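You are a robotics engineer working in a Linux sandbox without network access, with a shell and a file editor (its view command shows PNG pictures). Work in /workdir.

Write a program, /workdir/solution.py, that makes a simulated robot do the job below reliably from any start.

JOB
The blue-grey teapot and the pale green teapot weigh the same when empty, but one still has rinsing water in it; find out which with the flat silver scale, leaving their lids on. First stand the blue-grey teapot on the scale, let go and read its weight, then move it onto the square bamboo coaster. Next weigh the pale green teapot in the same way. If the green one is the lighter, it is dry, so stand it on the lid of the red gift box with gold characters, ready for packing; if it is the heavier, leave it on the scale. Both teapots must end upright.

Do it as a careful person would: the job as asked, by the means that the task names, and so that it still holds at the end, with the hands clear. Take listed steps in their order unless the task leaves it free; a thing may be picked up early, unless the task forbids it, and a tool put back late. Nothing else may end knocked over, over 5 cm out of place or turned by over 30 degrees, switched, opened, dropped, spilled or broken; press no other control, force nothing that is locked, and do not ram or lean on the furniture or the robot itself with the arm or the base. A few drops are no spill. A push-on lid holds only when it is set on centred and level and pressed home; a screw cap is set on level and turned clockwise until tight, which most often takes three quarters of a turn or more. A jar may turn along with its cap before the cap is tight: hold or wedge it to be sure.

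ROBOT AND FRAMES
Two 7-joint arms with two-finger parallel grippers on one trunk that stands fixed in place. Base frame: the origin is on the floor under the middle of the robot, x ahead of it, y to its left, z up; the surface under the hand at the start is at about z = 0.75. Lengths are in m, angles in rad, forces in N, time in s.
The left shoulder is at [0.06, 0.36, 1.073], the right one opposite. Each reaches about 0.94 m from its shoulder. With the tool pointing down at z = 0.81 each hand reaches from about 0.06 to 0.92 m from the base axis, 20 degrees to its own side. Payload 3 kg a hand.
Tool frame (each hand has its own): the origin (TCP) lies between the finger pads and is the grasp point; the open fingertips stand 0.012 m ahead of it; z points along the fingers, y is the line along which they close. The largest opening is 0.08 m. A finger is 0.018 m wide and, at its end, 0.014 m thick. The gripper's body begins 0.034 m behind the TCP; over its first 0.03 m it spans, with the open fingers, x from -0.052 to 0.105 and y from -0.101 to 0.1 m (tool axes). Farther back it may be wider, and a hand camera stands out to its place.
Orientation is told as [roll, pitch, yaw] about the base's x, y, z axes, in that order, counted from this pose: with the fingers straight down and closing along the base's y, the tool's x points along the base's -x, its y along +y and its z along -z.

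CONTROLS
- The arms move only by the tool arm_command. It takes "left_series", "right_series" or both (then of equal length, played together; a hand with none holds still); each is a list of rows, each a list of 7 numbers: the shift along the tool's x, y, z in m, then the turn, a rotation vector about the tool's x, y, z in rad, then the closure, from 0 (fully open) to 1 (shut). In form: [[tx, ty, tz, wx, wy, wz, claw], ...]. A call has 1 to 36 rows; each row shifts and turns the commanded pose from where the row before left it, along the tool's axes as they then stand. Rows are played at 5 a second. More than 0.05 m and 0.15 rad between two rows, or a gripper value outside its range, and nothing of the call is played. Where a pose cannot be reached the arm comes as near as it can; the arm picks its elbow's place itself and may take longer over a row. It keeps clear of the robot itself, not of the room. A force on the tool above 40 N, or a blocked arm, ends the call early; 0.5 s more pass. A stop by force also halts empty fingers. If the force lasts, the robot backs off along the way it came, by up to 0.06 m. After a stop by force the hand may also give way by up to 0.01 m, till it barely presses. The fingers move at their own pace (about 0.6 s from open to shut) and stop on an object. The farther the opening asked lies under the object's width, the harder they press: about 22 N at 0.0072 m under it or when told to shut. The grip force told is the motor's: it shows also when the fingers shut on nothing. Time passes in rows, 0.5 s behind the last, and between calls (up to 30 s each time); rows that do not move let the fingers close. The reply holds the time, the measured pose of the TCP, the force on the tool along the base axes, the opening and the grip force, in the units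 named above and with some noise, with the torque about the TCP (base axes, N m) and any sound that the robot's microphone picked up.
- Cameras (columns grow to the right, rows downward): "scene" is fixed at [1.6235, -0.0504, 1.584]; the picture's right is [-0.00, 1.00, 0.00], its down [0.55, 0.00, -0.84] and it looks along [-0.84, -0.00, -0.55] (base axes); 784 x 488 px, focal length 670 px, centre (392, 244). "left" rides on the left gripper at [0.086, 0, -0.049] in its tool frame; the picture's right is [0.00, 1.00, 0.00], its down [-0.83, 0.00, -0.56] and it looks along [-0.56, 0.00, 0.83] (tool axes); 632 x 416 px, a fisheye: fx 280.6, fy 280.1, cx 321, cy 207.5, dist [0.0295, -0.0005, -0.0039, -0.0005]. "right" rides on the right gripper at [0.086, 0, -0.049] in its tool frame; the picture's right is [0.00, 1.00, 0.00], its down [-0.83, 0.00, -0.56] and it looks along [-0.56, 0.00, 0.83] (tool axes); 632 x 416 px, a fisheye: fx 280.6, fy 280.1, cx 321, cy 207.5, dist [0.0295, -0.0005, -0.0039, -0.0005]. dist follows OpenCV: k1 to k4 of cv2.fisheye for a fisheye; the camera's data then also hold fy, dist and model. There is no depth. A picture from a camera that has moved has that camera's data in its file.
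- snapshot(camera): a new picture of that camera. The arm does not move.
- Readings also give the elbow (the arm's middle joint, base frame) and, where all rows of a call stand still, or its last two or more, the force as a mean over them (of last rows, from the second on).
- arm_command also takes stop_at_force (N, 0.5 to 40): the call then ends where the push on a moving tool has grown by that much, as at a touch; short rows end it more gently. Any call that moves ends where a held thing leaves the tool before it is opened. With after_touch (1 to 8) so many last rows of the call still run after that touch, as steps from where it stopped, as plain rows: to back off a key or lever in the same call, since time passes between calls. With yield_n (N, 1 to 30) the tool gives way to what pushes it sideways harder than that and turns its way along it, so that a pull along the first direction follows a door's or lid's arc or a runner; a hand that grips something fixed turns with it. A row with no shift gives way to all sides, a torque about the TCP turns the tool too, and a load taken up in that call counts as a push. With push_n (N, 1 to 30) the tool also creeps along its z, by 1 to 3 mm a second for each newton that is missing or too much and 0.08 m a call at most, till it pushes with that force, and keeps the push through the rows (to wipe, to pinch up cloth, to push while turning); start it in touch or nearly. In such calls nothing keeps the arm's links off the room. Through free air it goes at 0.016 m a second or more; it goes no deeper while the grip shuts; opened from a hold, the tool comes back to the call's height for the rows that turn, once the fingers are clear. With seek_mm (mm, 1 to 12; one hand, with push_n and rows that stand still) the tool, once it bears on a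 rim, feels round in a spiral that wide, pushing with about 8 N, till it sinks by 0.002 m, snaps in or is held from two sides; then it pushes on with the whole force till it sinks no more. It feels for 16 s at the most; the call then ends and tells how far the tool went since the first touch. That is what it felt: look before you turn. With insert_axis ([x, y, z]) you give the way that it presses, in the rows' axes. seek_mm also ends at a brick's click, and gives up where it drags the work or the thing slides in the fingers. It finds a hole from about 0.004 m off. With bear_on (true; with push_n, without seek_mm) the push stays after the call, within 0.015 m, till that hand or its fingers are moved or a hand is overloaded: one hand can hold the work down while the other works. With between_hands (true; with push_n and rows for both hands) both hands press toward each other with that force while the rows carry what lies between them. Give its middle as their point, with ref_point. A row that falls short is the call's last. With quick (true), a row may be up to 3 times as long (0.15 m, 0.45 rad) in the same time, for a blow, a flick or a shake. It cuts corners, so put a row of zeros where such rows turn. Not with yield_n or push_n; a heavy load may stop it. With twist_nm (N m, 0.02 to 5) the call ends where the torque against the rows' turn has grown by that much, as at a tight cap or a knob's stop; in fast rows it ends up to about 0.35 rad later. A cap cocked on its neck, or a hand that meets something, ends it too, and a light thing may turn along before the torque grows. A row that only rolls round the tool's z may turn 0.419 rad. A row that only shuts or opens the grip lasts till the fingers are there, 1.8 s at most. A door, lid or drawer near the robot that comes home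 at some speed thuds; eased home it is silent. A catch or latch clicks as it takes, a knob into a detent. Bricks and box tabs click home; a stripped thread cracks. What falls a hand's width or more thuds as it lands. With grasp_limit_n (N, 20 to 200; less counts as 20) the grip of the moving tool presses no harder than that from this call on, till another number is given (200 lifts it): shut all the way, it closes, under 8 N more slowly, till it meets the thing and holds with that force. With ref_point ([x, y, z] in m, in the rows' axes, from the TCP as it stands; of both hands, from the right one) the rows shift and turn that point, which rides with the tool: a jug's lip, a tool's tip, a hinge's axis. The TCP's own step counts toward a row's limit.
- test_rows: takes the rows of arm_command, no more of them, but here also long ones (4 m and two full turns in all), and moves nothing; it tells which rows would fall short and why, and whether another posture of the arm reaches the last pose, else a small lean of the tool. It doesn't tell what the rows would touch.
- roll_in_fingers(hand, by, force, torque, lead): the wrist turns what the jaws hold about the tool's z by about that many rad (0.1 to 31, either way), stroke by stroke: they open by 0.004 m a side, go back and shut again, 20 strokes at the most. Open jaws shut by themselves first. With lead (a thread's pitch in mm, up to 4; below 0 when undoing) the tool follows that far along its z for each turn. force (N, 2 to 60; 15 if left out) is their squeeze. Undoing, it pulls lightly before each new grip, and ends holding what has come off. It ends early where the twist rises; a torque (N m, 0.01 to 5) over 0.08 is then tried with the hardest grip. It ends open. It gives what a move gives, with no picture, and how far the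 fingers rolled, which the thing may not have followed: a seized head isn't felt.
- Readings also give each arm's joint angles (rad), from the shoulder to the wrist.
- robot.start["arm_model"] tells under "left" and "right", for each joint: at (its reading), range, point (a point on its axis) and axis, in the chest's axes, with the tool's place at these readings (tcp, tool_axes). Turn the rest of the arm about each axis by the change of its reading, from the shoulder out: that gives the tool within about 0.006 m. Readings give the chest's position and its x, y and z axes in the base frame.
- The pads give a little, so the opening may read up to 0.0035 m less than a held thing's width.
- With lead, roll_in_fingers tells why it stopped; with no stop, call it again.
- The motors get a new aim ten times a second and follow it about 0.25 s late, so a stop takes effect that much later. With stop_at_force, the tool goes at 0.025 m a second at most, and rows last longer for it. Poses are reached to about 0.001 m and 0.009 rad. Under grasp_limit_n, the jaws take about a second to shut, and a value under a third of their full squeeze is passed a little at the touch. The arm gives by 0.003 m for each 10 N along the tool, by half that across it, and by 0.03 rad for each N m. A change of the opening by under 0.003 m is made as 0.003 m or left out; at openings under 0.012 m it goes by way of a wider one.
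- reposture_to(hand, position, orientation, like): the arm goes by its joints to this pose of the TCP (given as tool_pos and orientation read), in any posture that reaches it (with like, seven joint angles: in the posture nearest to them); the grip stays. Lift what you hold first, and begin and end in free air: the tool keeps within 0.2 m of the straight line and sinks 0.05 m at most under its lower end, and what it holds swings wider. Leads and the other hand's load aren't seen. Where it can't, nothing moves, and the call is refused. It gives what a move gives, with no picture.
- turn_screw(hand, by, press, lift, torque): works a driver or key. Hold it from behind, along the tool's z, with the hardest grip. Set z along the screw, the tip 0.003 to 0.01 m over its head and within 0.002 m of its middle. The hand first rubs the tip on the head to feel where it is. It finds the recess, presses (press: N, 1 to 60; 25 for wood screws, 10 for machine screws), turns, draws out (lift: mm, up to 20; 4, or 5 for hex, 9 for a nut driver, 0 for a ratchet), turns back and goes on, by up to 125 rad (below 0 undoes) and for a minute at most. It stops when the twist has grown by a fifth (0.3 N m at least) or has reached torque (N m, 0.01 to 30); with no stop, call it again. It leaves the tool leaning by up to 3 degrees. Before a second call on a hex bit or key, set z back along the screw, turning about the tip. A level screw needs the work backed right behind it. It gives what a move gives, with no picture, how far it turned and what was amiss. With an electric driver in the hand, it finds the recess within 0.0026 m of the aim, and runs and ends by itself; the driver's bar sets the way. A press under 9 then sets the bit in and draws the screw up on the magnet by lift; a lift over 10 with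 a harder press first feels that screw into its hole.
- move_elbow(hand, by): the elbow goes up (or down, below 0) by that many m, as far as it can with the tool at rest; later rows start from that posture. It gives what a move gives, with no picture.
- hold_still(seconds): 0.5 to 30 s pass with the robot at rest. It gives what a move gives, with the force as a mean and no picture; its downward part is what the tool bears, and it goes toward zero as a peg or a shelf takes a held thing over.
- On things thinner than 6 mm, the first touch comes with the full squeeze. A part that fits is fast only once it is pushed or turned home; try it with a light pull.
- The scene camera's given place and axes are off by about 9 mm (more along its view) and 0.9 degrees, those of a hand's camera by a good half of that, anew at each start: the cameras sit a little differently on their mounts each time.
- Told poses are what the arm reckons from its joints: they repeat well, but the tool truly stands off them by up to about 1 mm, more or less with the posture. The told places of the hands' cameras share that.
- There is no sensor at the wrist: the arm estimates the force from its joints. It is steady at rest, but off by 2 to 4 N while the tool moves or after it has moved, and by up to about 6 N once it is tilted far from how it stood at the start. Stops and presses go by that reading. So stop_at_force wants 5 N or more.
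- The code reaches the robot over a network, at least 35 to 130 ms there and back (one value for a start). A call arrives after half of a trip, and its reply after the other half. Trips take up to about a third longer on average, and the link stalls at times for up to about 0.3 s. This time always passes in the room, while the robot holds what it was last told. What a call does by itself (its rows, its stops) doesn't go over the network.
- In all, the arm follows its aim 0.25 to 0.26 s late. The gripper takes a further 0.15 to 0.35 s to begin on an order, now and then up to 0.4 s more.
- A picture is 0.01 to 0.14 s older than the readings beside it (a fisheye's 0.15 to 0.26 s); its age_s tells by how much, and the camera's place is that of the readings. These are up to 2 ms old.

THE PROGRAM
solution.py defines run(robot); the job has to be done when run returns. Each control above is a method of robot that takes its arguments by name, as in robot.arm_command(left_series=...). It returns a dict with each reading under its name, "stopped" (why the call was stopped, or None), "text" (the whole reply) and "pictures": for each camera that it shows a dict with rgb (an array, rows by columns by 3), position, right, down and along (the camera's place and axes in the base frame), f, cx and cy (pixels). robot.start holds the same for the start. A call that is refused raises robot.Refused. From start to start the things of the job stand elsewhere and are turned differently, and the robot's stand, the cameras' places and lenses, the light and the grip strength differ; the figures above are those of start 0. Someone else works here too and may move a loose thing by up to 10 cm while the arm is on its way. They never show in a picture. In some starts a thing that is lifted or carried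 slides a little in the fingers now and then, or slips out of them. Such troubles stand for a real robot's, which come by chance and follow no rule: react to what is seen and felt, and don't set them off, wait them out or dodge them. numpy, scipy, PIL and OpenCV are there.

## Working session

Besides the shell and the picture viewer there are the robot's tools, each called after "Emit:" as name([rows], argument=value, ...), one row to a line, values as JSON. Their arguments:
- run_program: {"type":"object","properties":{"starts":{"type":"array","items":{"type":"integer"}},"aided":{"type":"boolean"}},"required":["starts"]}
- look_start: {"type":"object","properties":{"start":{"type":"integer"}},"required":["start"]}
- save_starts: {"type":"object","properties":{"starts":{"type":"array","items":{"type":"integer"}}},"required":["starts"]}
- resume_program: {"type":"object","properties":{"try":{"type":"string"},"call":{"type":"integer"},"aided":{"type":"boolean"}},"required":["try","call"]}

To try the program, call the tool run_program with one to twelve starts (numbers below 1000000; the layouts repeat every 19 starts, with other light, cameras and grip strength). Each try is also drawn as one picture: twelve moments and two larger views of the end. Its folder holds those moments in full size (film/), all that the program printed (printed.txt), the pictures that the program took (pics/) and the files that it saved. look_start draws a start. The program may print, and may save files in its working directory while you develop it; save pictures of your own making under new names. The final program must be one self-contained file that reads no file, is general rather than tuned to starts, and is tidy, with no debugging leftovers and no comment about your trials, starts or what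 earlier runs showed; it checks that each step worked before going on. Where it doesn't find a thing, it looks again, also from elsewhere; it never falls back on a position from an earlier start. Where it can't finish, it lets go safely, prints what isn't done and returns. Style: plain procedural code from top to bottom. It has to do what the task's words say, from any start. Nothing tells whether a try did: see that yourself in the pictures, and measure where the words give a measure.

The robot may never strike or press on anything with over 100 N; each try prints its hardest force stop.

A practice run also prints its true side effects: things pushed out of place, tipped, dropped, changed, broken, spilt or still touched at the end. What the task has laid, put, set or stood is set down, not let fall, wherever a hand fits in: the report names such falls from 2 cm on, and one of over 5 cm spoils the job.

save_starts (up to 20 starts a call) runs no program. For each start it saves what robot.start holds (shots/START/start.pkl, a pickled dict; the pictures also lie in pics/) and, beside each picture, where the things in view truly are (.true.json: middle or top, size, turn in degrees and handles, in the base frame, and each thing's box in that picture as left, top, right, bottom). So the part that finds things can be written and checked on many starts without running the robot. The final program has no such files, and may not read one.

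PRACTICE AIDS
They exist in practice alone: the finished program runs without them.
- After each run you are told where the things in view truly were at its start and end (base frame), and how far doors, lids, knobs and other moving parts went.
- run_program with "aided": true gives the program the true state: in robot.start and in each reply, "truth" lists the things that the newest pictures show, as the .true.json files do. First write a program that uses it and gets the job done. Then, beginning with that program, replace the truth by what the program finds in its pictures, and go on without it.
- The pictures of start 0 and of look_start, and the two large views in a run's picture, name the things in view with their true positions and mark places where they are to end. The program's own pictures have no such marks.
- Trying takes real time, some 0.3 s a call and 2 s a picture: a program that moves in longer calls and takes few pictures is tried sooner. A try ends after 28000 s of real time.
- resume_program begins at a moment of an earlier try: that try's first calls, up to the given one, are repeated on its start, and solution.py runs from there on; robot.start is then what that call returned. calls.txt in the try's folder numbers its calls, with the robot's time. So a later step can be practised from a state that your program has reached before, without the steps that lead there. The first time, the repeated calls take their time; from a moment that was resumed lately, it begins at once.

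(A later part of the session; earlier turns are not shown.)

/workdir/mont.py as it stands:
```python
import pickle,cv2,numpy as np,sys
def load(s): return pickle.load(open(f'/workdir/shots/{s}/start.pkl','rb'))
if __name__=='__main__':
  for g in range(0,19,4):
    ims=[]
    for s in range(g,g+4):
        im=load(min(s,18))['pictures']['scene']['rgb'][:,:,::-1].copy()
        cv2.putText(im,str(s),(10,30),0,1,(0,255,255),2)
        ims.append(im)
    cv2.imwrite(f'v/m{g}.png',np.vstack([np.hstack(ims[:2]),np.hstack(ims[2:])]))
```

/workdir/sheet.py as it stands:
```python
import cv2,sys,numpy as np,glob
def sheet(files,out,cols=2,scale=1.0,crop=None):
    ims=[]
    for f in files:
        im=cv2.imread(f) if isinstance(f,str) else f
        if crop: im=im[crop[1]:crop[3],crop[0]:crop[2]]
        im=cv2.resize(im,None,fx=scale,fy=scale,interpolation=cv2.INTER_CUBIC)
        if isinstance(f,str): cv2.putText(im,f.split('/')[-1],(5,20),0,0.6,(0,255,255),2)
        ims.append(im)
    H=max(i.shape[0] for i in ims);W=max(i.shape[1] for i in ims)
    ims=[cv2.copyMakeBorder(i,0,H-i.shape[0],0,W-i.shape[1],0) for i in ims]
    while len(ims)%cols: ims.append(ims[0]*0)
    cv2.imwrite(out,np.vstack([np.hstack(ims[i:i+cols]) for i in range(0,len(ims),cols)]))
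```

```bash
cd /workdir; cut -c1-200 runs/005_start2/printed.txt | head -24; python3 -c "
from sheet import *
f=sorted(glob.glob('runs/005_start2/pics/*left.png'))[1:];print(len(f))
g=sorted(glob.glob('runs/005_start2/pics/*right.png'))[1:];print(len(g))
sheet([f[i] for i in (0,1,3,5,7,8)]+g[:3],'v/a.png',3,0.85)
"
```

```text
go left [0.68  0.066 0.874] -> [0.6805 0.066  0.8746] [-0.005, 0.002, -1.572] F [0.4, 0.5, 0.4] M [-0.04, -0.05, -0.03] w 0.04 0.0 None []
   TRUTH blue ([0.68, 0.019, 0.778], -90.0, 0, [0.75, 0.806], [[0.68, 0.074, 0.784]])
go left [0.68  0.066 0.824] -> [0.6794 0.0655 0.8227] [0.007, -0.004, -1.569] F [0.6, -0.1, 0.4] M [-0.09, -0.06, 0.09] w 0.04 0.1 None []
   TRUTH blue ([0.68, 0.019, 0.778], -90.0, 0, [0.75, 0.806], [[0.68, 0.074, 0.784]])
go left [0.68  0.066 0.794] -> [0.6798 0.0666 0.7942] [0.002, 0.005, -1.568] F [0.0, 0.7, -0.3] M [-0.16, -0.04, -0.09] w 0.04 0.0 None []
   TRUTH blue ([0.68, 0.019, 0.778], -90.0, 0, [0.75, 0.806], [[0.68, 0.074, 0.784]])
grip [0.6799, 0.0662, 0.7944] 0.009 44.2 F [-0.1, 0.0, -0.9] M [-0.2, -0.12, 0.02] None 9.4
   TRUTH blue ([0.68, 0.019, 0.778], -90.0, 0, [0.75, 0.806], [[0.68, 0.074, 0.784]])
go left [0.68  0.066 0.814] -> [0.6803 0.0667 0.814 ] [0.0, 0.002, -1.57] F [0.2, 0.9, -2.3] M [0.08, -0.1, -0.15] w 0.009 44.4 None []
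   TRUTH blue ([0.68, 0.02, 0.798], -90.0, 0, [0.77, 0.825], [[0.681, 0.075, 0.804]])
go left [0.68  0.066 0.854] -> [0.6796 0.0659 0.854 ] [0.0, 0.002, -1.569] F [1.4, 0.0, -3.0] M [-0.04, -0.01, -0.19] w 0.009 44.3 None []
grip [0.6796, 0.0657, 0.8541] 0.009 44.0 F [1.2, -0.1, -2.9] M [-0.04, -0.05, -0.19] None 15.1
   TRUTH blue ([0.68, 0.019, 0.837], -90.0, 0, [0.809, 0.865], [[0.68, 0.074, 0.844]])
go left [0.618 0.226 0.852] -> [0.6196 0.2267 0.8512] [-0.003, -0.002, -1.571] F [-0.7, -0.1, -1.9] M [0.05, -0.07, -0.06] w 0.009 43.3 None []
   TRUTH blue ([0.619, 0.179, 0.835], -90.0, 0, [0.807, 0.863], [[0.62, 0.235, 0.841]])
go left [0.618 0.226 0.807] -> [0.618  0.2259 0.8124] [0.0, -0.005, -1.579] F [0.6, 0.1, -2.7] M [-0.16, 0.12, -0.09] w 0.009 44.5 stopped in row 9 (left hand): the force on the tool changed by as muc
   TRUTH blue ([0.618, 0.179, 0.796], -91.0, 0, [0.768, 0.824], [[0.618, 0.234, 0.802]])
grip [0.618, 0.2258, 0.8124] 0.04 0.1 F [0.7, 0.1, -1.0] M [-0.2, 0.25, -0.14] None 21.9
   TRUTH blue ([0.618, 0.179, 0.796], -91.0, 0, [0.768, 0.824], [[0.618, 0.234, 0.802]])
go left [0.618 0.226 0.912] -> [0.6171 0.2252 0.9117] [0.0, 0.002, -1.571] F [-0.1, -0.1, -1.6] M [-0.16, -0.11, -0.05] w 0.04 0.1 None []
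go left [0.5183 0.17   0.8873] -> [0.5192 0.1697 0.8875] [0.005, 0.222, 0.009] F [0.8, 0.8, -0.4] M [-0.13, -0.08, -0.3] w 0.04 0.1 None []
   TRUTH blue ([0.618, 0.179, 0.796], -91.0, 0, [0.768, 0.824], [[0.618, 0.234, 0.802]])
go left [0.4  0.4  1.05] -> [0.4007 0.4013 1.0486] [-0.005, -0.002, -0.003] F [0.3, -0.2, -0.1] M [0.01, -0.12, -0.08] w 0.04 0.1 None []
go right [ 0.6 -0.3  1. ] -> [ 0.6004 -0.3007  0.9998] [0.003, -0.002, 1.566] F [1.5, 0.2, 0.7] M [-0.03, 0.22, 0.0] w 0.04 0.1 None []
9
4
```

View /workdir/v/a.png

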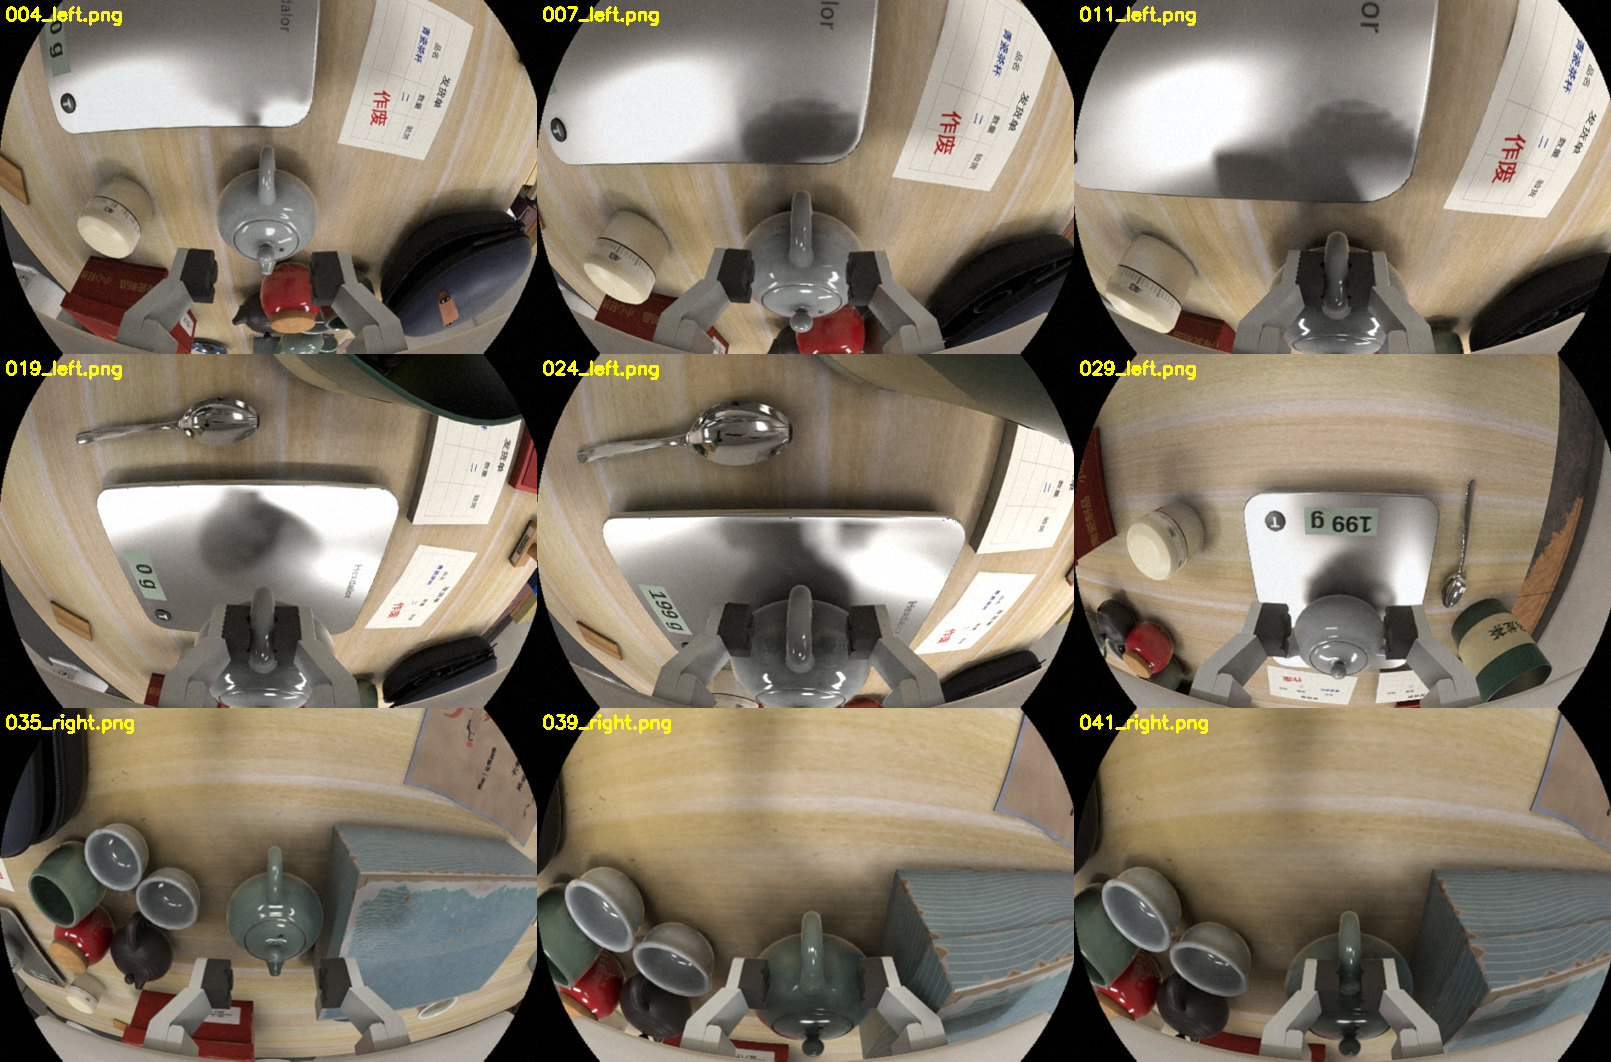

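```bash
cd /workdir; python3 -c "
from sheet import *
from mont import load
ims=[]
for s in range(0,19,3):
  for h in ('left','right'):
    p=load(s)['pictures'][h]
    print(s,h,p['f'],p['fy'],p['cx'],p['cy'],p['dist'],p['rgb'].shape)
  ims.append(p['rgb'][:,:,::-1].copy())
V=__import__('pickle').load(open('views2.pkl','rb'))
L=np.array([p['rgb'] for h,p,_ in V if h=='left'])
a=np.median(L,0).astype(np.uint8)[:,:,::-1];b=L.max(0)[:,:,::-1]
o=[np.hstack([x[270:360,130:250],x[270:360,390:510]]) for x in (a,b,ims[1],ims[3])]
o=[(255*(x/255.)**0.7).astype(np.uint8) for x in o]
sheet(o,'v/a.png',2,3.3)
sheet([load(s)['pictures']['left']['rgb'][:,:,::-1].copy() for s in range(1,19,2)],'v/b.png',3,0.8)
"
```

```text
0 left 280.6 280.1 321.0 207.5 [ 0.0295 -0.0005 -0.0039 -0.0005] (416, 632, 3)
0 right 280.6 280.1 321.0 207.5 [ 0.0295 -0.0005 -0.0039 -0.0005] (416, 632, 3)
3 left 280.6 280.1 321.0 207.5 [ 0.0295 -0.0005 -0.0039 -0.0005] (416, 632, 3)
3 right 280.6 280.1 321.0 207.5 [ 0.0295 -0.0005 -0.0039 -0.0005] (416, 632, 3)
6 left 280.6 280.1 321.0 207.5 [ 0.0295 -0.0005 -0.0039 -0.0005] (416, 632, 3)
6 right 280.6 280.1 321.0 207.5 [ 0.0295 -0.0005 -0.0039 -0.0005] (416, 632, 3)
9 left 280.6 280.1 321.0 207.5 [ 0.0295 -0.0005 -0.0039 -0.0005] (416, 632, 3)
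9 right 280.6 280.1 321.0 207.5 [ 0.0295 -0.0005 -0.0039 -0.0005] (416, 632, 3)
12 left 280.6 280.1 321.0 207.5 [ 0.0295 -0.0005 -0.0039 -0.0005] (416, 632, 3)
12 right 280.6 280.1 321.0 207.5 [ 0.0295 -0.0005 -0.0039 -0.0005] (416, 632, 3)
15 left 280.6 280.1 321.0 207.5 [ 0.0295 -0.0005 -0.0039 -0.0005] (416, 632, 3)
15 right 280.6 280.1 321.0 207.5 [ 0.0295 -0.0005 -0.0039 -0.0005] (416, 632, 3)
18 left 280.6 280.1 321.0 207.5 [ 0.0295 -0.0005 -0.0039 -0.0005] (416, 632, 3)
18 right 280.6 280.1 321.0 207.5 [ 0.0295 -0.0005 -0.0039 -0.0005] (416, 632, 3)
```

View /workdir/v/a.png

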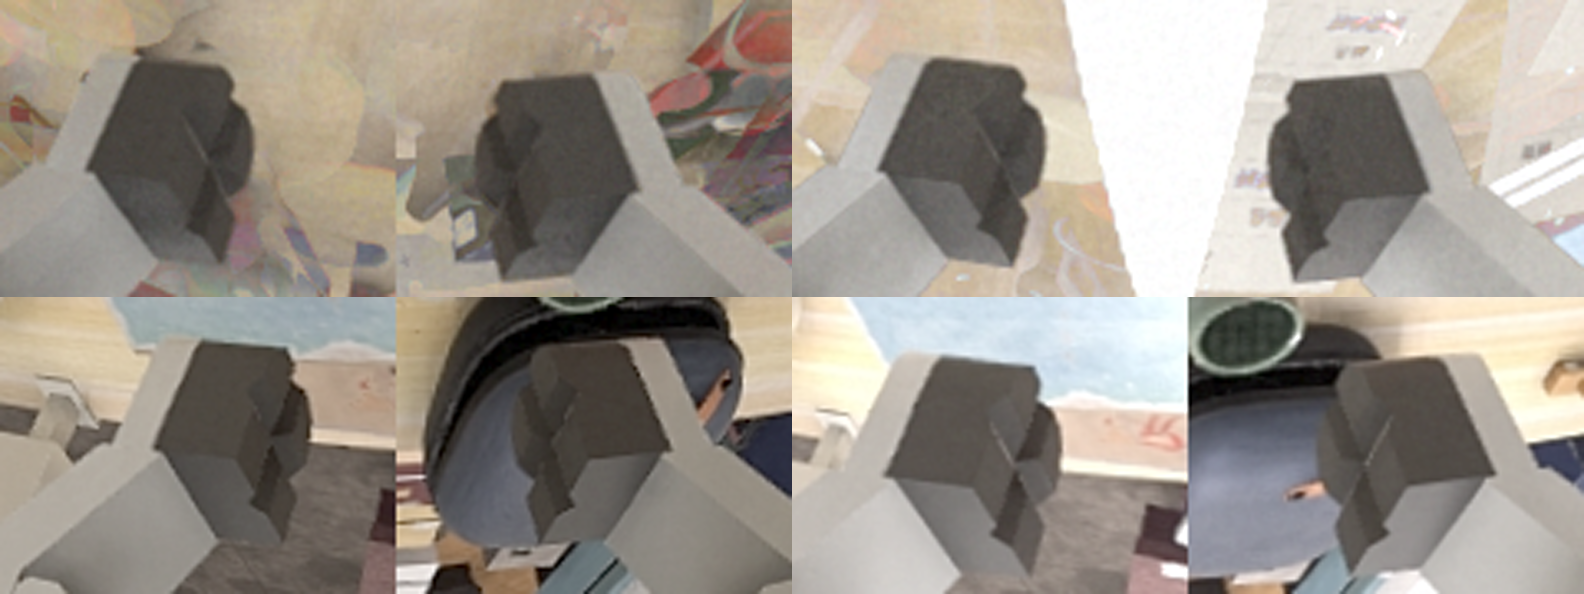

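View /workdir/v/b.png

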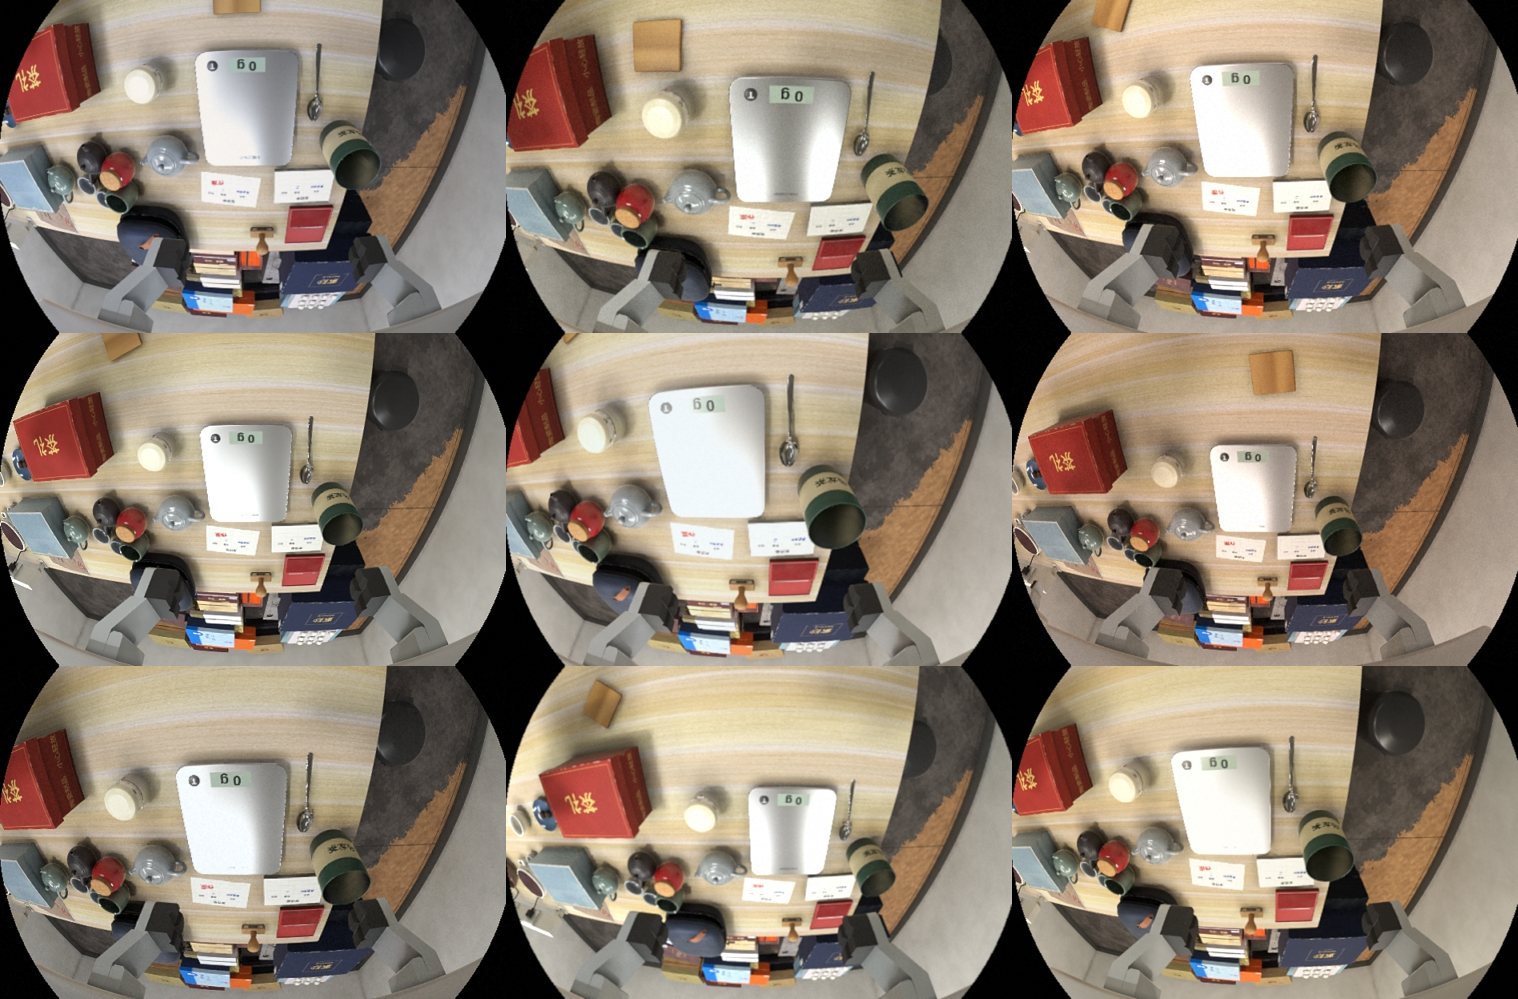

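```bash
cd /workdir; cat > aided.py <<'E'
import numpy as np, cv2, pickle
from scipy.spatial.transform import Rotation as Rot
TABLE=0.75
SH={'left':np.array([0.06,0.36,1.073]),'right':np.array([0.06,-0.36,1.073])}
SIDE={'left':1,'right':-1}
st={};LOG=[]
def unit(a): return np.array([np.cos(a),np.sin(a),0.])
def wrap(a): return (a+np.pi)%(2*np.pi)-np.pi
def axes(a,t): return Rot.from_euler('ZY',[a,-t]).as_matrix()@np.diag([1.,-1,-1])
def pose(h):
    r=st['r'];return np.array(r[h+'_tool_pos']),Rot.from_euler('xyz',r[h+'_orientation']).as_matrix()@np.diag([-1.,1,-1])
def mid(h,p):
    d=p-SH[h];return np.arctan2(d[1],d[0])+np.pi-SIDE[h]*np.pi/4
def unwrap(h,p,a): return mid(h,p)+wrap(a-mid(h,p))
def spare(h,p,a,t):
    z=axes(a,t)[:,2];d=p-0.207*z-SH[h];par=d@z;perp=np.sqrt(d@d-par**2)
    if np.hypot(*(p-SH[h])[:2])<0.3 or abs(wrap(a-mid(h,p)))>2.75: return -1
    return 0.7194-np.hypot(par,perp-0.088)
def rows(h,p1,a1,t1,step,turn):
    p,R=pose(h);a=unwrap(h,p,np.arctan2(R[1,0],R[0,0]));t=np.arcsin(R[2,0]);a1=unwrap(h,p1,a1)
    n=int(np.ceil(max(1,np.linalg.norm(p1-p)/step,np.hypot(a1-a,t1-t)/turn)))
    w=np.ones(n) if n<3 else np.r_[0.3,0.7,np.ones(n-1),0.7,0.3]
    out=[];q=p
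    for s in np.cumsum(w)/w.sum():
        q1=p+s*(p1-p);R1=axes(a+s*(a1-a),t+s*(t1-t))
        out.append([*map(float,R.T@(q1-q)),*map(float,Rot.from_matrix(R.T@R1).as_rotvec()),st[h]]);q,R=q1,R1
    return out
def go(h,p,a,t,step=0.04,turn=0.13,**kw):
    p=np.array(p,float);rr=rows(h,p,a,t,step,turn)
    for i in range(0,len(rr),36):
        st['r']=r=st['robot'].arm_command(**{h+'_series':rr[i:i+36]},**kw)
        if r['stopped']: break
    e=pose(h)[0]-p
    extra=[k for k in r if 'sound' in k or 'heard' in k]
    if r['stopped'] or np.linalg.norm(e)>0.003 or extra: print('  go',h,np.round(p,3),'err',np.round(e,4),r[h+'_force'],r[h+'_gripper_width'],str(r['stopped'])[:110],[(k,r[k]) for k in extra])
    return r
def grip(h,w,n=3):
    st[h]=1-w/0.08;st['r']=r=st['robot'].arm_command(**{h+'_series':[[0,0,0,0,0,0,st[h]]]*n});return r[h+'_gripper_width'],r[h+'_grasp_force']
def snap(cam,tag,settle=True):
    if settle and cam!='scene': st['r']=st['robot'].hold_still(seconds=0.5)
    r=st['robot'].snapshot(camera=cam);T=st['T']
    for t in r['truth']:
        n=t['name']
        if n=='teapot': n='blue' if t['size'][0]<0.124 else 'green'
        if n in T and 'centre' in t and n not in('teapot lid','pressed tea button',st.get('held')) and np.linalg.norm(np.subtract(t['centre'],T[n]['centre']))>0.006: print('  !!MOVED',n,T[n]['centre'],T[n].get('yaw'),'->',t['centre'],t.get('yaw'),'at',tag,st['r']['clock'])
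        T[n]=t
    LOG.append(dict(cam=cam,tag=tag,pic=r['pictures'][cam],truth=r['truth'],T=dict(T),r={k:v for k,v in st['r'].items() if k not in('pictures','truth','text')}))
def potpose(n):
    t=st['T'][n];a=np.radians(t['yaw']+180);c=np.array(t['centre'])-unit(a)*(0.009 if n=='blue' else 0.010);c[2]=t['foot_top_z'][0];return c,a
def goal(n):
    T=st['T']
    if n=='scale': return np.array(T['tea scale pan']['top'])
    if n=='relay': return st['relay']
    t=T['bamboo coaster' if n=='coaster' else 'small gift box lid'];return np.r_[t['centre'][:2],t['foot_top_z'][1]]
def look(target,a,t,d):
    R=axes(a,t);return target-R@(np.array([-0.5625,0,0.8268])*d+[0.086,0,-0.049])
def park(h):
    p,R=pose(h)
    if np.linalg.norm(p-[0.38,0.48*SIDE[h],1.05])>0.02:
        go(h,[p[0]-0.02,p[1],max(p[2],0.97)],np.arctan2(R[1,0],R[0,0]),np.arcsin(R[2,0]));go(h,[0.38,0.48*SIDE[h],1.05],np.pi,0)
def hand_pts(p,a):
    u=unit(a);v=unit(a+np.pi/2)
    return np.array([p+u*x+v*y for x,y in[(0,-.1),(0,.1),(0,.05),(0,-.05),(.09,0),(0,0)]])
def clear(p,a,gn):
    P=hand_pts(p,a)[:,:2];T=st['T'];d=[0.05]
    if gn!='box':
        b=np.array(T['small gift box lid']['centre'][:2]);d.append(np.linalg.norm(np.maximum(abs(P-b)-[0.075,0.1],0),axis=1).min())
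    if 'tea tin' in T: d.append(np.linalg.norm(P-T['tea tin']['centre'][:2],axis=1).min()-0.05)
    return min(d)
def plan(n,gn,hands=('left','right')):
    c,a=potpose(n);g=goal(gn);best=None
    for h in hands:
        p=c+unit(a)*0.055+[0,0,0.05]
        ts=[t for t in np.arange(0,0.45,0.025) if spare(h,p,a,t)>0.008]
        if not ts: continue
        for b in np.arange(0,2*np.pi,np.pi/12):
            q=g+unit(b)*0.055+[0,0,0.05]
            if min(spare(h,q,b,ts[0]),spare(h,q+[0,0,0.08],b,ts[0]))<0.008: continue
            s=clear(q,b,gn)*30-abs(unwrap(h,q,b)-unwrap(h,p,a))*0.05-ts[0]+min(spare(h,q,b,ts[0]),0.06)*5
            if best is None or s>best[0]: best=(s,h,ts[0],b)
    return best
def carry(n,gn):
    _,h,t,b=plan(n,gn);park('left' if h=='right' else 'right')
    c,a=potpose(n);print('CARRY',n,gn,h,'tilt',round(t,3),'b',round(np.degrees(b)),c)
    p,R=pose(h)
    if p[2]<0.92: go(h,[p[0],p[1],0.93],np.arctan2(R[1,0],R[0,0]),np.arcsin(R[2,0]))
    for k in range(4):
        c,a=potpose(n)
        _,h2,t,b=plan(n,gn,(h,))
        go(h,c+unit(a)*0.02+[0,0,0.17],a,max(t,0.2));snap(h,'look '+n)
        c,a=potpose(n);_,h2,t,b=plan(n,gn,(h,))
        grip(h,0.028)
        tight=n=='green' and gn!='box' and not st.get('relayed')
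        hh=0.044 if not tight else 0.051+0.026*t
        u=0.055 if not tight else 0.052
        p=c+unit(a)*u+[0,0,hh]
        go(h,p+[0,0,0.06],a,t);snap(h,'pre '+n)
        if np.linalg.norm(potpose(n)[0]-c)>0.004: continue
        go(h,p+[0,0,0.03],a,t)
        r=go(h,p,a,t,step=0.004,stop_at_force=7);snap(h,'down '+n)
        if np.linalg.norm(potpose(n)[0]-c)>0.004: go(h,p+[0,0,0.08],a,t);continue
        p=pose(h)[0];hh=p[2]-c[2]
        w=grip(h,0,5);st['held']=n;print('  grip',w,'h',round(hh,4))
        def rel(tag):
            snap(h,tag+' '+n);cc,aa=potpose(n);q,R=pose(h)
            print('  ',tag,'handle in tool',np.round(R.T@(st['T'][n]['handles'][0]-q)*1000),'tilt',st['T'][n]['tilt'],'foot',cc[2],'w',st['r'][h+'_gripper_width'],'F',st['r'][h+'_force'][2])
            return st['r'][h+'_gripper_width']>0.004
        rel('shut')
        go(h,p+[0,0,0.025],a,t,step=0.006)
        if rel('lift'):
            z=0.88+hh
            go(h,[p[0],p[1],z],a,t,step=0.015)
            if rel('high'):
                g=goal(gn);q=g+unit(b)*u+[0,0,hh]
                go(h,[q[0],q[1],z],b,t,step=0.025,turn=0.1)
                if rel('over'): break
        print('  !!LOST',st['T'][n]);st['held']=None;grip(h,0.08);go(h,pose(h)[0]+[0,0,0.1],a,t);snap('scene','lost')
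    g=goal(gn);q=g+unit(b)*u+[0,0,hh]
    go(h,q+[0,0,0.025],b,t,step=0.015);rel('low')
    g=goal(gn);q=g+unit(b)*u+[0,0,hh]
    go(h,q+[0,0,0.012],b,t,step=0.015)
    r=st['r']=go(h,q-[0,0,0.008],b,t,step=0.002,stop_at_force=5)
    grip(h,0.028);rel('open');st['held']=None
    go(h,pose(h)[0]+[0,0,0.06],b,t,step=0.015);snap(h,'up '+n)
    grip(h,0.08,1)
    go(h,g+unit(b)*0.02+[0,0,0.17],b,max(t,0.2));snap(h,'after '+n)
    print('  placed',np.round(potpose(n)[0]-g,3),st['T'][n]['tilt'])
    return h
def read(h):
    g=goal('scale')
    go(h,look(g+[-0.104,0,0],np.pi,0.2,0.2)+[0,0,0.01],np.pi,0.2);snap(h,'display');snap('scene','display')
def run(robot):
    st.update(robot=robot,r=robot.start,left=0,right=0,T={})
    try:
        snap('scene','start');snap('left','start',False);snap('right','start',False)
        for x in(0.42,0.70):
            for h in SH: go(h,[x,0.2*SIDE[h]-0.03,1.1],np.pi,0.3)
            for h in SH: snap(h,'survey',h=='left')
        st['relay']=potpose('blue')[0]-[0.02,0,0]
        read(carry('blue','scale'))
        carry('blue','coaster')
        if plan('green','scale') is None: carry('green','relay');st['relayed']=True
        read(carry('green','scale'))
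        carry('green','box')
        park('left');park('right');snap('scene','end')
    finally:
        pickle.dump(LOG,open('log.pkl','wb'))
E
cp aided.py solution.py
```

```text
(no output)
```

Emit:
run_program(starts=[0,13,5], aided=true)

```text
start 0: the program ran to its end; ended at 243 s after 205 calls; force stops 0; side effects: none; picture: runs/006_start0/film.png
truly, at the start (base frame, m): teapot middle [0.73, 0.069, 0.778], turned -90.0 degrees; tea scale pan top [0.668, 0.22, 0.768], turned -90.0 degrees; bamboo coaster middle [0.377, -0.005, 0.753], turned 27.0 degrees; teapot middle [0.808, -0.29, 0.779], turned -178.0 degrees; small gift box lid middle [0.52, -0.17, 0.837], turned -90.0 degrees; tea scale tare button middle [0.564, 0.165, 0.769], slid to -0.0 (shut 0.0, open 0.002); teapot lid middle [0.798, -0.29, 0.812], turned -18.0 degrees; worn gift box lid middle [0.793, -0.453, 0.82], turned -88.0 degrees; pressed tea button middle [0.58, -0.425, 0.761], turned -90.0 degrees; tea dish middle [0.58, -0.44, 0.759], turned -90.0 degrees; pressed tea button middle [0.58, -0.455, 0.761], turned -90.0 degrees; tea scale middle [0.65, 0.22, 0.759], turned -90.0 degrees; teaspoon middle [0.595, 0.34, 0.757], turned 0.0 degrees; clay teapot lid middle [0.731, -0.138, 0.807], turned -90.0 degrees; small gift box middle [0.52, -0.17, 0.798], turned -90.0 degrees; dial middle [0.58, 0.05, 0.798], turned to 0.0 degrees (shut 0.0, open 355.0)
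truly, at the end (base frame, m): teapot middle [0.377, 0.004, 0.785], turned -90.0 degrees; tea scale pan top [0.668, 0.22, 0.768], turned -90.0 degrees; bamboo coaster middle [0.377, -0.006, 0.753], turned 27.0 degrees; teapot middle [0.515, -0.18, 0.879], turned 60.0 degrees; small gift box lid middle [0.52, -0.17, 0.837], turned -90.0 degrees; pressed tea button middle [0.58, -0.455, 0.761], turned -90.0 degrees; pressed tea button middle [0.58, -0.425, 0.761], turned -90.0 degrees; tea dish middle [0.58, -0.44, 0.759], turned -90.0 degrees; tasting bowl middle [0.59, -0.59, 0.773], turned -90.0 degrees; teapot lid middle [0.521, -0.171, 0.912], turned -147.0 degrees; teaspoon middle [0.595, 0.34, 0.757], turned 0.0 degrees; tea tin middle [0.705, 0.4, 0.805], turned -90.0 degrees; small gift box middle [0.52, -0.17, 0.798], turned -90.0 degrees
truly, parts that move: tea scale tare button slides from 0 (shut) to 2 (open) mm: -0 at the start, -0 to -0 on the way, -0 at the end; dial turns from 0 (shut) to 355 (open) degrees: 0 at the start, 0 to 0 on the way, 0 at the end; travel case lid turns from 0 (shut) to 125 (open) degrees: 3.9 at the start, 3.9 to 3.9 on the way, 3.9 at the end
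se now l []
   open handle in tool [10. -0. 12.] tilt 0 foot 0.757 w 0.0283 F -0.1
  placed [0. 0. 0.] 0
CARRY green scale right tilt 0.0 b 240 [ 0.79800609 -0.29034899  0.75      ]
  grip (0.0094, 22.2) h 0.0507
   shut handle in tool [16. -0. 16.] tilt 0 foot 0.75 w 0.0094 F 0.8
   lift handle in tool [16.  0. 15.] tilt 0 foot 0.774 w 0.0094 F -2.3
   high handle in tool [17. -0. 15.] tilt 1 foot 0.879 w 0.0094 F -2.6
   over handle in tool [16. -0. 15.] tilt 0 foot 0.878 w 0.0094 F -0.9
   low handle in tool [16. -1. 16.] tilt 0 foot 0.792 w 0.0094 F -0.1
  go right [0.642 0.175 0.811] err [0.0001 0.0001 0.008 ] [-1.1, -1.1, 1.5] 0.0094 stopped in row 11 (right hand): the force on the tool changed by as much as was asked; the commanded pose now  []
   open handle in tool [16. -0. 16.] tilt 0 foot 0.768 w 0.0283 F 1.3
  go right [0.658 0.203 0.938] err [-0.0122 -0.0219 -0.0467] [-0.8, -0.7, 0.7] 0.08 None []
  placed [ 0. -0.  0.] 0
CARRY green box right tilt 0.0 b 240 [0.668      0.21966025 0.768     ]
  go right [0.658 0.202 0.938] err [-0.0866  0.0155 -0.0066] [-1.3, 0.0, 0.4] 0.08 None []
  grip (0.0096, 22.2) h 0.0437
   shut handle in tool [13.  0.  9.] tilt 0 foot 0.768 w 0.0096 F 0.5
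   lift handle in tool [13. -1.  9.] tilt 0 foot 0.791 w 0.0096 F -2.7
  go right [0.641 0.172 0.924] err [ 0.0002  0.0008 -0.0247] [1.1, 0.5, 0.4] 0.0 stopped in row 6 (right hand): the held thing left the tool; the commanded pose is now the measured one []
   high handle in tool [55.  0. 96.] tilt 0 foot 0.768 w 0.0 F 0.6
  !!LOST {'name': 'teapot', 'centre': [0.642, 0.175, 0.797], 'size': [0.127, 0.085, 0.058], 'yaw': 59.0, 'tilt': 0, 'foot_top_z': [0.768, 0.826], 'handles': [[0.613, 0.125, 0.803]]}
  go right [0.637 0.166 0.938] err [0.0023 0.0041 0.0405] [0.3, -1.1, 0.2] 0.08 None []
  grip (0.0096, 22.0) h 0.0446
   shut handle in tool [13. -1.  9.] tilt 0 foot 0.768 w 0.0096 F -0.4
   lift handle in tool [14. -1.  8.] tilt 1 foot 0.793 w 0.0096 F -1.9
   high handle in tool [13. -0.  8.] tilt 1 foot 0.88 w 0.0096 F -1.6
   over handle in tool [14.  0.  8.] tilt 1 foot 0.879 w 0.0096 F -0.8
   low handle in tool [14. -0.  8.] tilt 1 foot 0.874 w 0.0096 F -1.9
  go right [ 0.492 -0.218  0.887] err [ 0.0003 -0.0004  0.0089] [-1.2, -0.9, -0.5] 0.0096 stopped in row 10 (right hand): the force on the tool changed by as much as was asked; the commanded pose now  []
   open handle in tool [15. -1. 10.] tilt 0 foot 0.85 w 0.0276 F 0.7
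  placed [ 0.    -0.001  0.   ] 0

start 13: the program crashed; ended at 113 s after 96 calls; force stops 0; side effects: none; picture: runs/006_start13/film.png
truly, at the start (base frame, m): teapot middle [0.78, 0.069, 0.778], turned -90.0 degrees; tea scale pan top [0.718, 0.22, 0.768], turned -90.0 degrees; bamboo coaster middle [0.351, 0.205, 0.753], turned -179.0 degrees; teapot middle [0.858, -0.29, 0.779], turned -178.0 degrees; small gift box lid middle [0.57, -0.17, 0.837], turned -90.0 degrees; tea scale tare button middle [0.614, 0.165, 0.769], slid to -0.0 (shut 0.0, open 0.002); tea scale middle [0.7, 0.22, 0.759], turned -90.0 degrees; teaspoon middle [0.645, 0.34, 0.757], turned 0.0 degrees; dial middle [0.63, 0.05, 0.798], turned to 0.0 degrees (shut 0.0, open 355.0); tea tin middle [0.755, 0.4, 0.805], turned -90.0 degrees; small gift box middle [0.57, -0.17, 0.798], turned -90.0 degrees; tea timer middle [0.63, 0.05, 0.767], turned -90.0 degrees; teapot lid middle [0.78, 0.06, 0.81], turned -20.0 degrees; clay teapot lid middle [0.781, -0.138, 0.807], turned -90.0 degrees; pressed tea button middle [0.63, -0.425, 0.761], turned -90.0 degrees; tea dish middle [0.63, -0.44, 0.759], turned -90.0 degrees
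truly, at the end (base frame, m): teapot middle [0.344, 0.201, 0.785], turned 30.0 degrees; tea scale pan top [0.718, 0.22, 0.768], turned -90.0 degrees; bamboo coaster middle [0.351, 0.205, 0.753], turned -179.0 degrees; teapot middle [0.858, -0.29, 0.779], turned -178.0 degrees; small gift box lid middle [0.57, -0.17, 0.837], turned -90.0 degrees; teapot lid middle [0.352, 0.206, 0.817], turned 100.0 degrees; tea scale tare button middle [0.614, 0.165, 0.769], slid to -0.0 (shut 0.0, open 0.002); dial middle [0.63, 0.05, 0.798], turned to 0.0 degrees (shut 0.0, open 355.0); tea timer middle [0.63, 0.05, 0.767], turned -90.0 degrees; pressed tea button middle [0.63, -0.455, 0.761], turned -90.0 degrees; pressed tea button middle [0.63, -0.425, 0.761], turned -90.0 degrees; tea dish middle [0.63, -0.44, 0.759], turned -90.0 degrees; tasting bowl middle [0.64, -0.59, 0.773], turned -90.0 degrees; teaspoon middle [0.645, 0.34, 0.757], turned 0.0 degrees; tea scale middle [0.7, 0.22, 0.759], turned -90.0 degrees
truly, parts that move: tea scale tare button slides from 0 (shut) to 2 (open) mm: -0 at the start, -0 to -0 on the way, -0 at the end; dial turns from 0 (shut) to 355 (open) degrees: 0 at the start, 0 to 0 on the way, 0 at the end
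CARRY blue scale left tilt 0.0 b 180 [0.78 0.06 0.75]
  grip (0.0091, 41.8) h 0.0445
   shut handle in tool [ 9.  0. 11.] tilt 0 foot 0.75 w 0.0091 F 0.9
   lift handle in tool [ 9. -0. 11.] tilt 0 foot 0.774 w 0.0091 F -2.9
   high handle in tool [ 9. -0. 11.] tilt 0 foot 0.88 w 0.0091 F -2.8
   over handle in tool [ 9.  1. 10.] tilt 1 foot 0.879 w 0.0091 F -1.3
   low handle in tool [ 9.  0. 11.] tilt 1 foot 0.792 w 0.0091 F -2.7
  go left [0.663 0.22  0.804] err [0.0003 0.0001 0.0081] [1.4, -1.2, -1.0] 0.0091 stopped in row 11 (left hand): the force on the tool changed by as much as was asked; the commanded pose now l []
   open handle in tool [ 9. -0. 10.] tilt 0 foot 0.768 w 0.0283 F 1.4
  placed [0.    0.001 0.   ] 0
CARRY blue coaster left tilt 0.0 b 210 [0.718 0.221 0.768]
  grip (0.0094, 42.5) h 0.0431
   shut handle in tool [9. 1. 9.] tilt 0 foot 0.768 w 0.0094 F 0.2
   lift handle in tool [8. 0. 9.] tilt 0 foot 0.793 w 0.0094 F -2.1
   high handle in tool [8. 0. 9.] tilt 0 foot 0.879 w 0.0094 F -3.5
   over handle in tool [8. 0. 9.] tilt 1 foot 0.879 w 0.0094 F -2.7
   low handle in tool [ 8. -0.  8.] tilt 1 foot 0.781 w 0.0094 F -2.1
  go left [0.303 0.178 0.792] err [ 0.0001 -0.0004  0.0078] [0.9, -1.4, -2.2] 0.0094 stopped in row 12 (left hand): the force on the tool changed by as much as was asked; the commanded pose now l []
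   open handle in tool [8. 0. 9.] tilt 0 foot 0.757 w 0.0283 F -0.5
  placed [0.001 0.001 0.   ] 0
Traceback (most recent call last):
  File "solution.py", line 142, in run
    if plan('green','scale') is None: carry('green','relay');st['relayed']=True
                                      ~~~~~^^^^^^^^^^^^^^^^^
  File "solution.py", line 83, in carry
    _,h,t,b=plan(n,gn);park('left' if h=='right' else 'right')
    ^^^^^^^
TypeError: cannot unpack non-iterable NoneType object

start 5: the program ran to its end; ended at 280 s after 222 calls; force stops 0; side effects: none; picture: runs/006_start5/film.png
truly, at the start (base frame, m): teapot middle [0.73, 0.119, 0.778], turned -90.0 degrees; tea scale pan top [0.668, 0.27, 0.768], turned -90.0 degrees; bamboo coaster middle [0.411, 0.041, 0.753], turned 153.0 degrees; teapot middle [0.808, -0.24, 0.779], turned -178.0 degrees; small gift box lid middle [0.52, -0.12, 0.837], turned -90.0 degrees; small gift box middle [0.52, -0.12, 0.798], turned -90.0 degrees; tea scale tare button middle [0.564, 0.215, 0.769], slid to -0.0 (shut 0.0, open 0.002); pressed tea button middle [0.58, -0.375, 0.761], turned -90.0 degrees; tea scale middle [0.65, 0.27, 0.759], turned -90.0 degrees; teaspoon middle [0.595, 0.39, 0.757], turned 0.0 degrees; clay teapot lid middle [0.731, -0.087, 0.807], turned -90.0 degrees; tea dish middle [0.58, -0.39, 0.759], turned -90.0 degrees; tea tin middle [0.705, 0.45, 0.805], turned -90.0 degrees; pressed tea button middle [0.58, -0.405, 0.761], turned -90.0 degrees; dial middle [0.58, 0.1, 0.798], turned to 0.0 degrees (shut 0.0, open 355.0); clay teapot middle [0.741, -0.09, 0.777], turned 164.0 degrees
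truly, at the end (base frame, m): teapot middle [0.402, 0.041, 0.785], turned 0.0 degrees; tea scale pan top [0.668, 0.27, 0.768], turned -90.0 degrees; bamboo coaster middle [0.411, 0.041, 0.753], turned 153.0 degrees; teapot middle [0.511, -0.125, 0.879], turned 30.0 degrees; small gift box lid middle [0.52, -0.12, 0.837], turned -90.0 degrees; tasting bowl middle [0.59, -0.54, 0.773], turned -90.0 degrees; pressed tea button middle [0.58, -0.405, 0.761], turned -90.0 degrees; tea dish middle [0.58, -0.39, 0.759], turned -90.0 degrees; pressed tea button middle [0.58, -0.375, 0.761], turned -90.0 degrees; teaspoon middle [0.595, 0.39, 0.757], turned 0.0 degrees; teapot lid middle [0.52, -0.12, 0.912], turned -170.0 degrees; tea tin middle [0.705, 0.45, 0.805], turned -90.0 degrees; tea scale tare button middle [0.564, 0.215, 0.769], slid to -0.0 (shut 0.0, open 0.002); tea scale middle [0.65, 0.27, 0.759], turned -90.0 degrees
truly, parts that move: tea scale tare button slides from 0 (shut) to 2 (open) mm: -0 at the start, -0 to -0 on the way, -0 at the end; dial turns from 0 (shut) to 355 (open) degrees: 0 at the start, 0 to 0 on the way, 0 at the end; travel case lid turns from 0 (shut) to 125 (open) degrees: 3.9 at the start, 3.9 to 3.9 on the way, 3.9 at the end
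 by as much as was asked; the commanded pose now l []
   open handle in tool [ 9. -0. 10.] tilt 0 foot 0.757 w 0.0275 F -0.5
  placed [0. 0. 0.] 0
CARRY green relay right tilt 0.05 b 210 [ 0.79800609 -0.24034899  0.75      ]
  grip (0.0095, 22.5) h 0.0502
   shut handle in tool [16.  0. 16.] tilt 0 foot 0.75 w 0.0095 F 4.4
   lift handle in tool [16. -0. 16.] tilt 0 foot 0.774 w 0.0095 F -2.9
   high handle in tool [15. -0. 15.] tilt 0 foot 0.88 w 0.0095 F -1.0
   over handle in tool [16.  1. 15.] tilt 0 foot 0.881 w 0.0095 F 0.0
   low handle in tool [16. -1. 15.] tilt 0 foot 0.775 w 0.0095 F 0.7
  go right [0.665 0.084 0.792] err [0.0002 0.0005 0.0079] [-1.0, -1.2, 1.6] 0.0095 stopped in row 11 (right hand): the force on the tool changed by as much as was asked; the commanded pose now  []
   open handle in tool [16. -0. 16.] tilt 0 foot 0.75 w 0.0284 F 1.5
  go right [0.693 0.1   0.92 ] err [-0.0081 -0.0041 -0.0175] [0.1, 1.0, 0.0] 0.0794 None []
  placed [0.001 0.    0.   ] 0
CARRY green scale left tilt 0.0 b 210 [0.71066025 0.11       0.75      ]
  grip (0.0097, 23.3) h 0.044
   shut handle in tool [14.  0.  9.] tilt 0 foot 0.75 w 0.0097 F -0.7
   lift handle in tool [13. -1.  9.] tilt 0 foot 0.774 w 0.0097 F -2.3
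   high handle in tool [14. -1.  8.] tilt 1 foot 0.879 w 0.0097 F -2.3
   over handle in tool [13. -0.  9.] tilt 1 foot 0.879 w 0.0097 F -2.6
   low handle in tool [13. -0.  9.] tilt 1 foot 0.792 w 0.0097 F -3.1
  go left [0.62  0.243 0.804] err [0.0004 0.0001 0.0087] [-1.6, 0.0, -1.8] 0.0097 stopped in row 10 (left hand): the force on the tool changed by as much as was asked; the commanded pose now l []
   open handle in tool [14. -1. 10.] tilt 0 foot 0.768 w 0.0275 F -1.4
  placed [0.001 0.    0.   ] 0
CARRY green box left tilt 0.0 b 210 [0.66866025 0.27       0.768     ]
  grip (0.0097, 23.0) h 0.0444
   shut handle in tool [14. -1.  9.] tilt 0 foot 0.768 w 0.0097 F -1.1
   lift handle in tool [13.  0.  9.] tilt 0 foot 0.792 w 0.0097 F -1.7
   high handle in tool [14.  0.  9.] tilt 0 foot 0.88 w 0.0097 F -1.4
   over handle in tool [14. -0.  8.] tilt 0 foot 0.88 w 0.0097 F -0.7
   low handle in tool [14.  0.  9.] tilt 1 foot 0.874 w 0.0097 F -2.1
  go left [ 0.472 -0.148  0.886] err [-0.0005 -0.0006  0.0086] [-1.8, -0.9, -2.4] 0.0097 stopped in row 10 (left hand): the force on the tool changed by as much as was asked; the commanded pose now l []
   open handle in tool [13.  0. 10.] tilt 0 foot 0.85 w 0.0275 F -1.1
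  placed [-0.  0.  0.] 0
```

```bash
cd /workdir; grep -h '!!' runs/006*/printed.txt | cut -c1-200; cat > showlog.py <<'E'
import pickle,sys,glob
from sheet import *
from cam import *
def logs(pat): 
    for f in sorted(glob.glob(f'/workdir/runs/{pat}/log.pkl')): yield f.split('/')[-2],pickle.load(open(f,'rb'))
def lab(e,n=''):
    im=e['pic']['rgb'][:,:,::-1].copy();cv2.putText(im,n+' '+e['tag'],(5,20),0,0.7,(0,255,255),2);return im
E
python3 -c "
from showlog import *
ims=[]
for n,L in logs('006*'):
    for e in L:
        if e['tag']=='display' and e['cam']!='scene': ims.append(lab(e,n))
    if n.endswith('t0'):
        i=[k for k,e in enumerate(L) if e['tag']=='lost'][0];extra=[lab(e) for e in (L[i-2],L[i-1],L[i+1],L[i+2])]
sheet(ims+extra,'v/a.png',3,0.8)
"
```

```text
  !!LOST {'name': 'teapot', 'centre': [0.642, 0.175, 0.797], 'size': [0.127, 0.085, 0.058], 'yaw': 59.0, 'tilt': 0, 'foot_top_z': [0.768, 0.826], 'handles': [[0.613, 0.125, 0.803]]}
```

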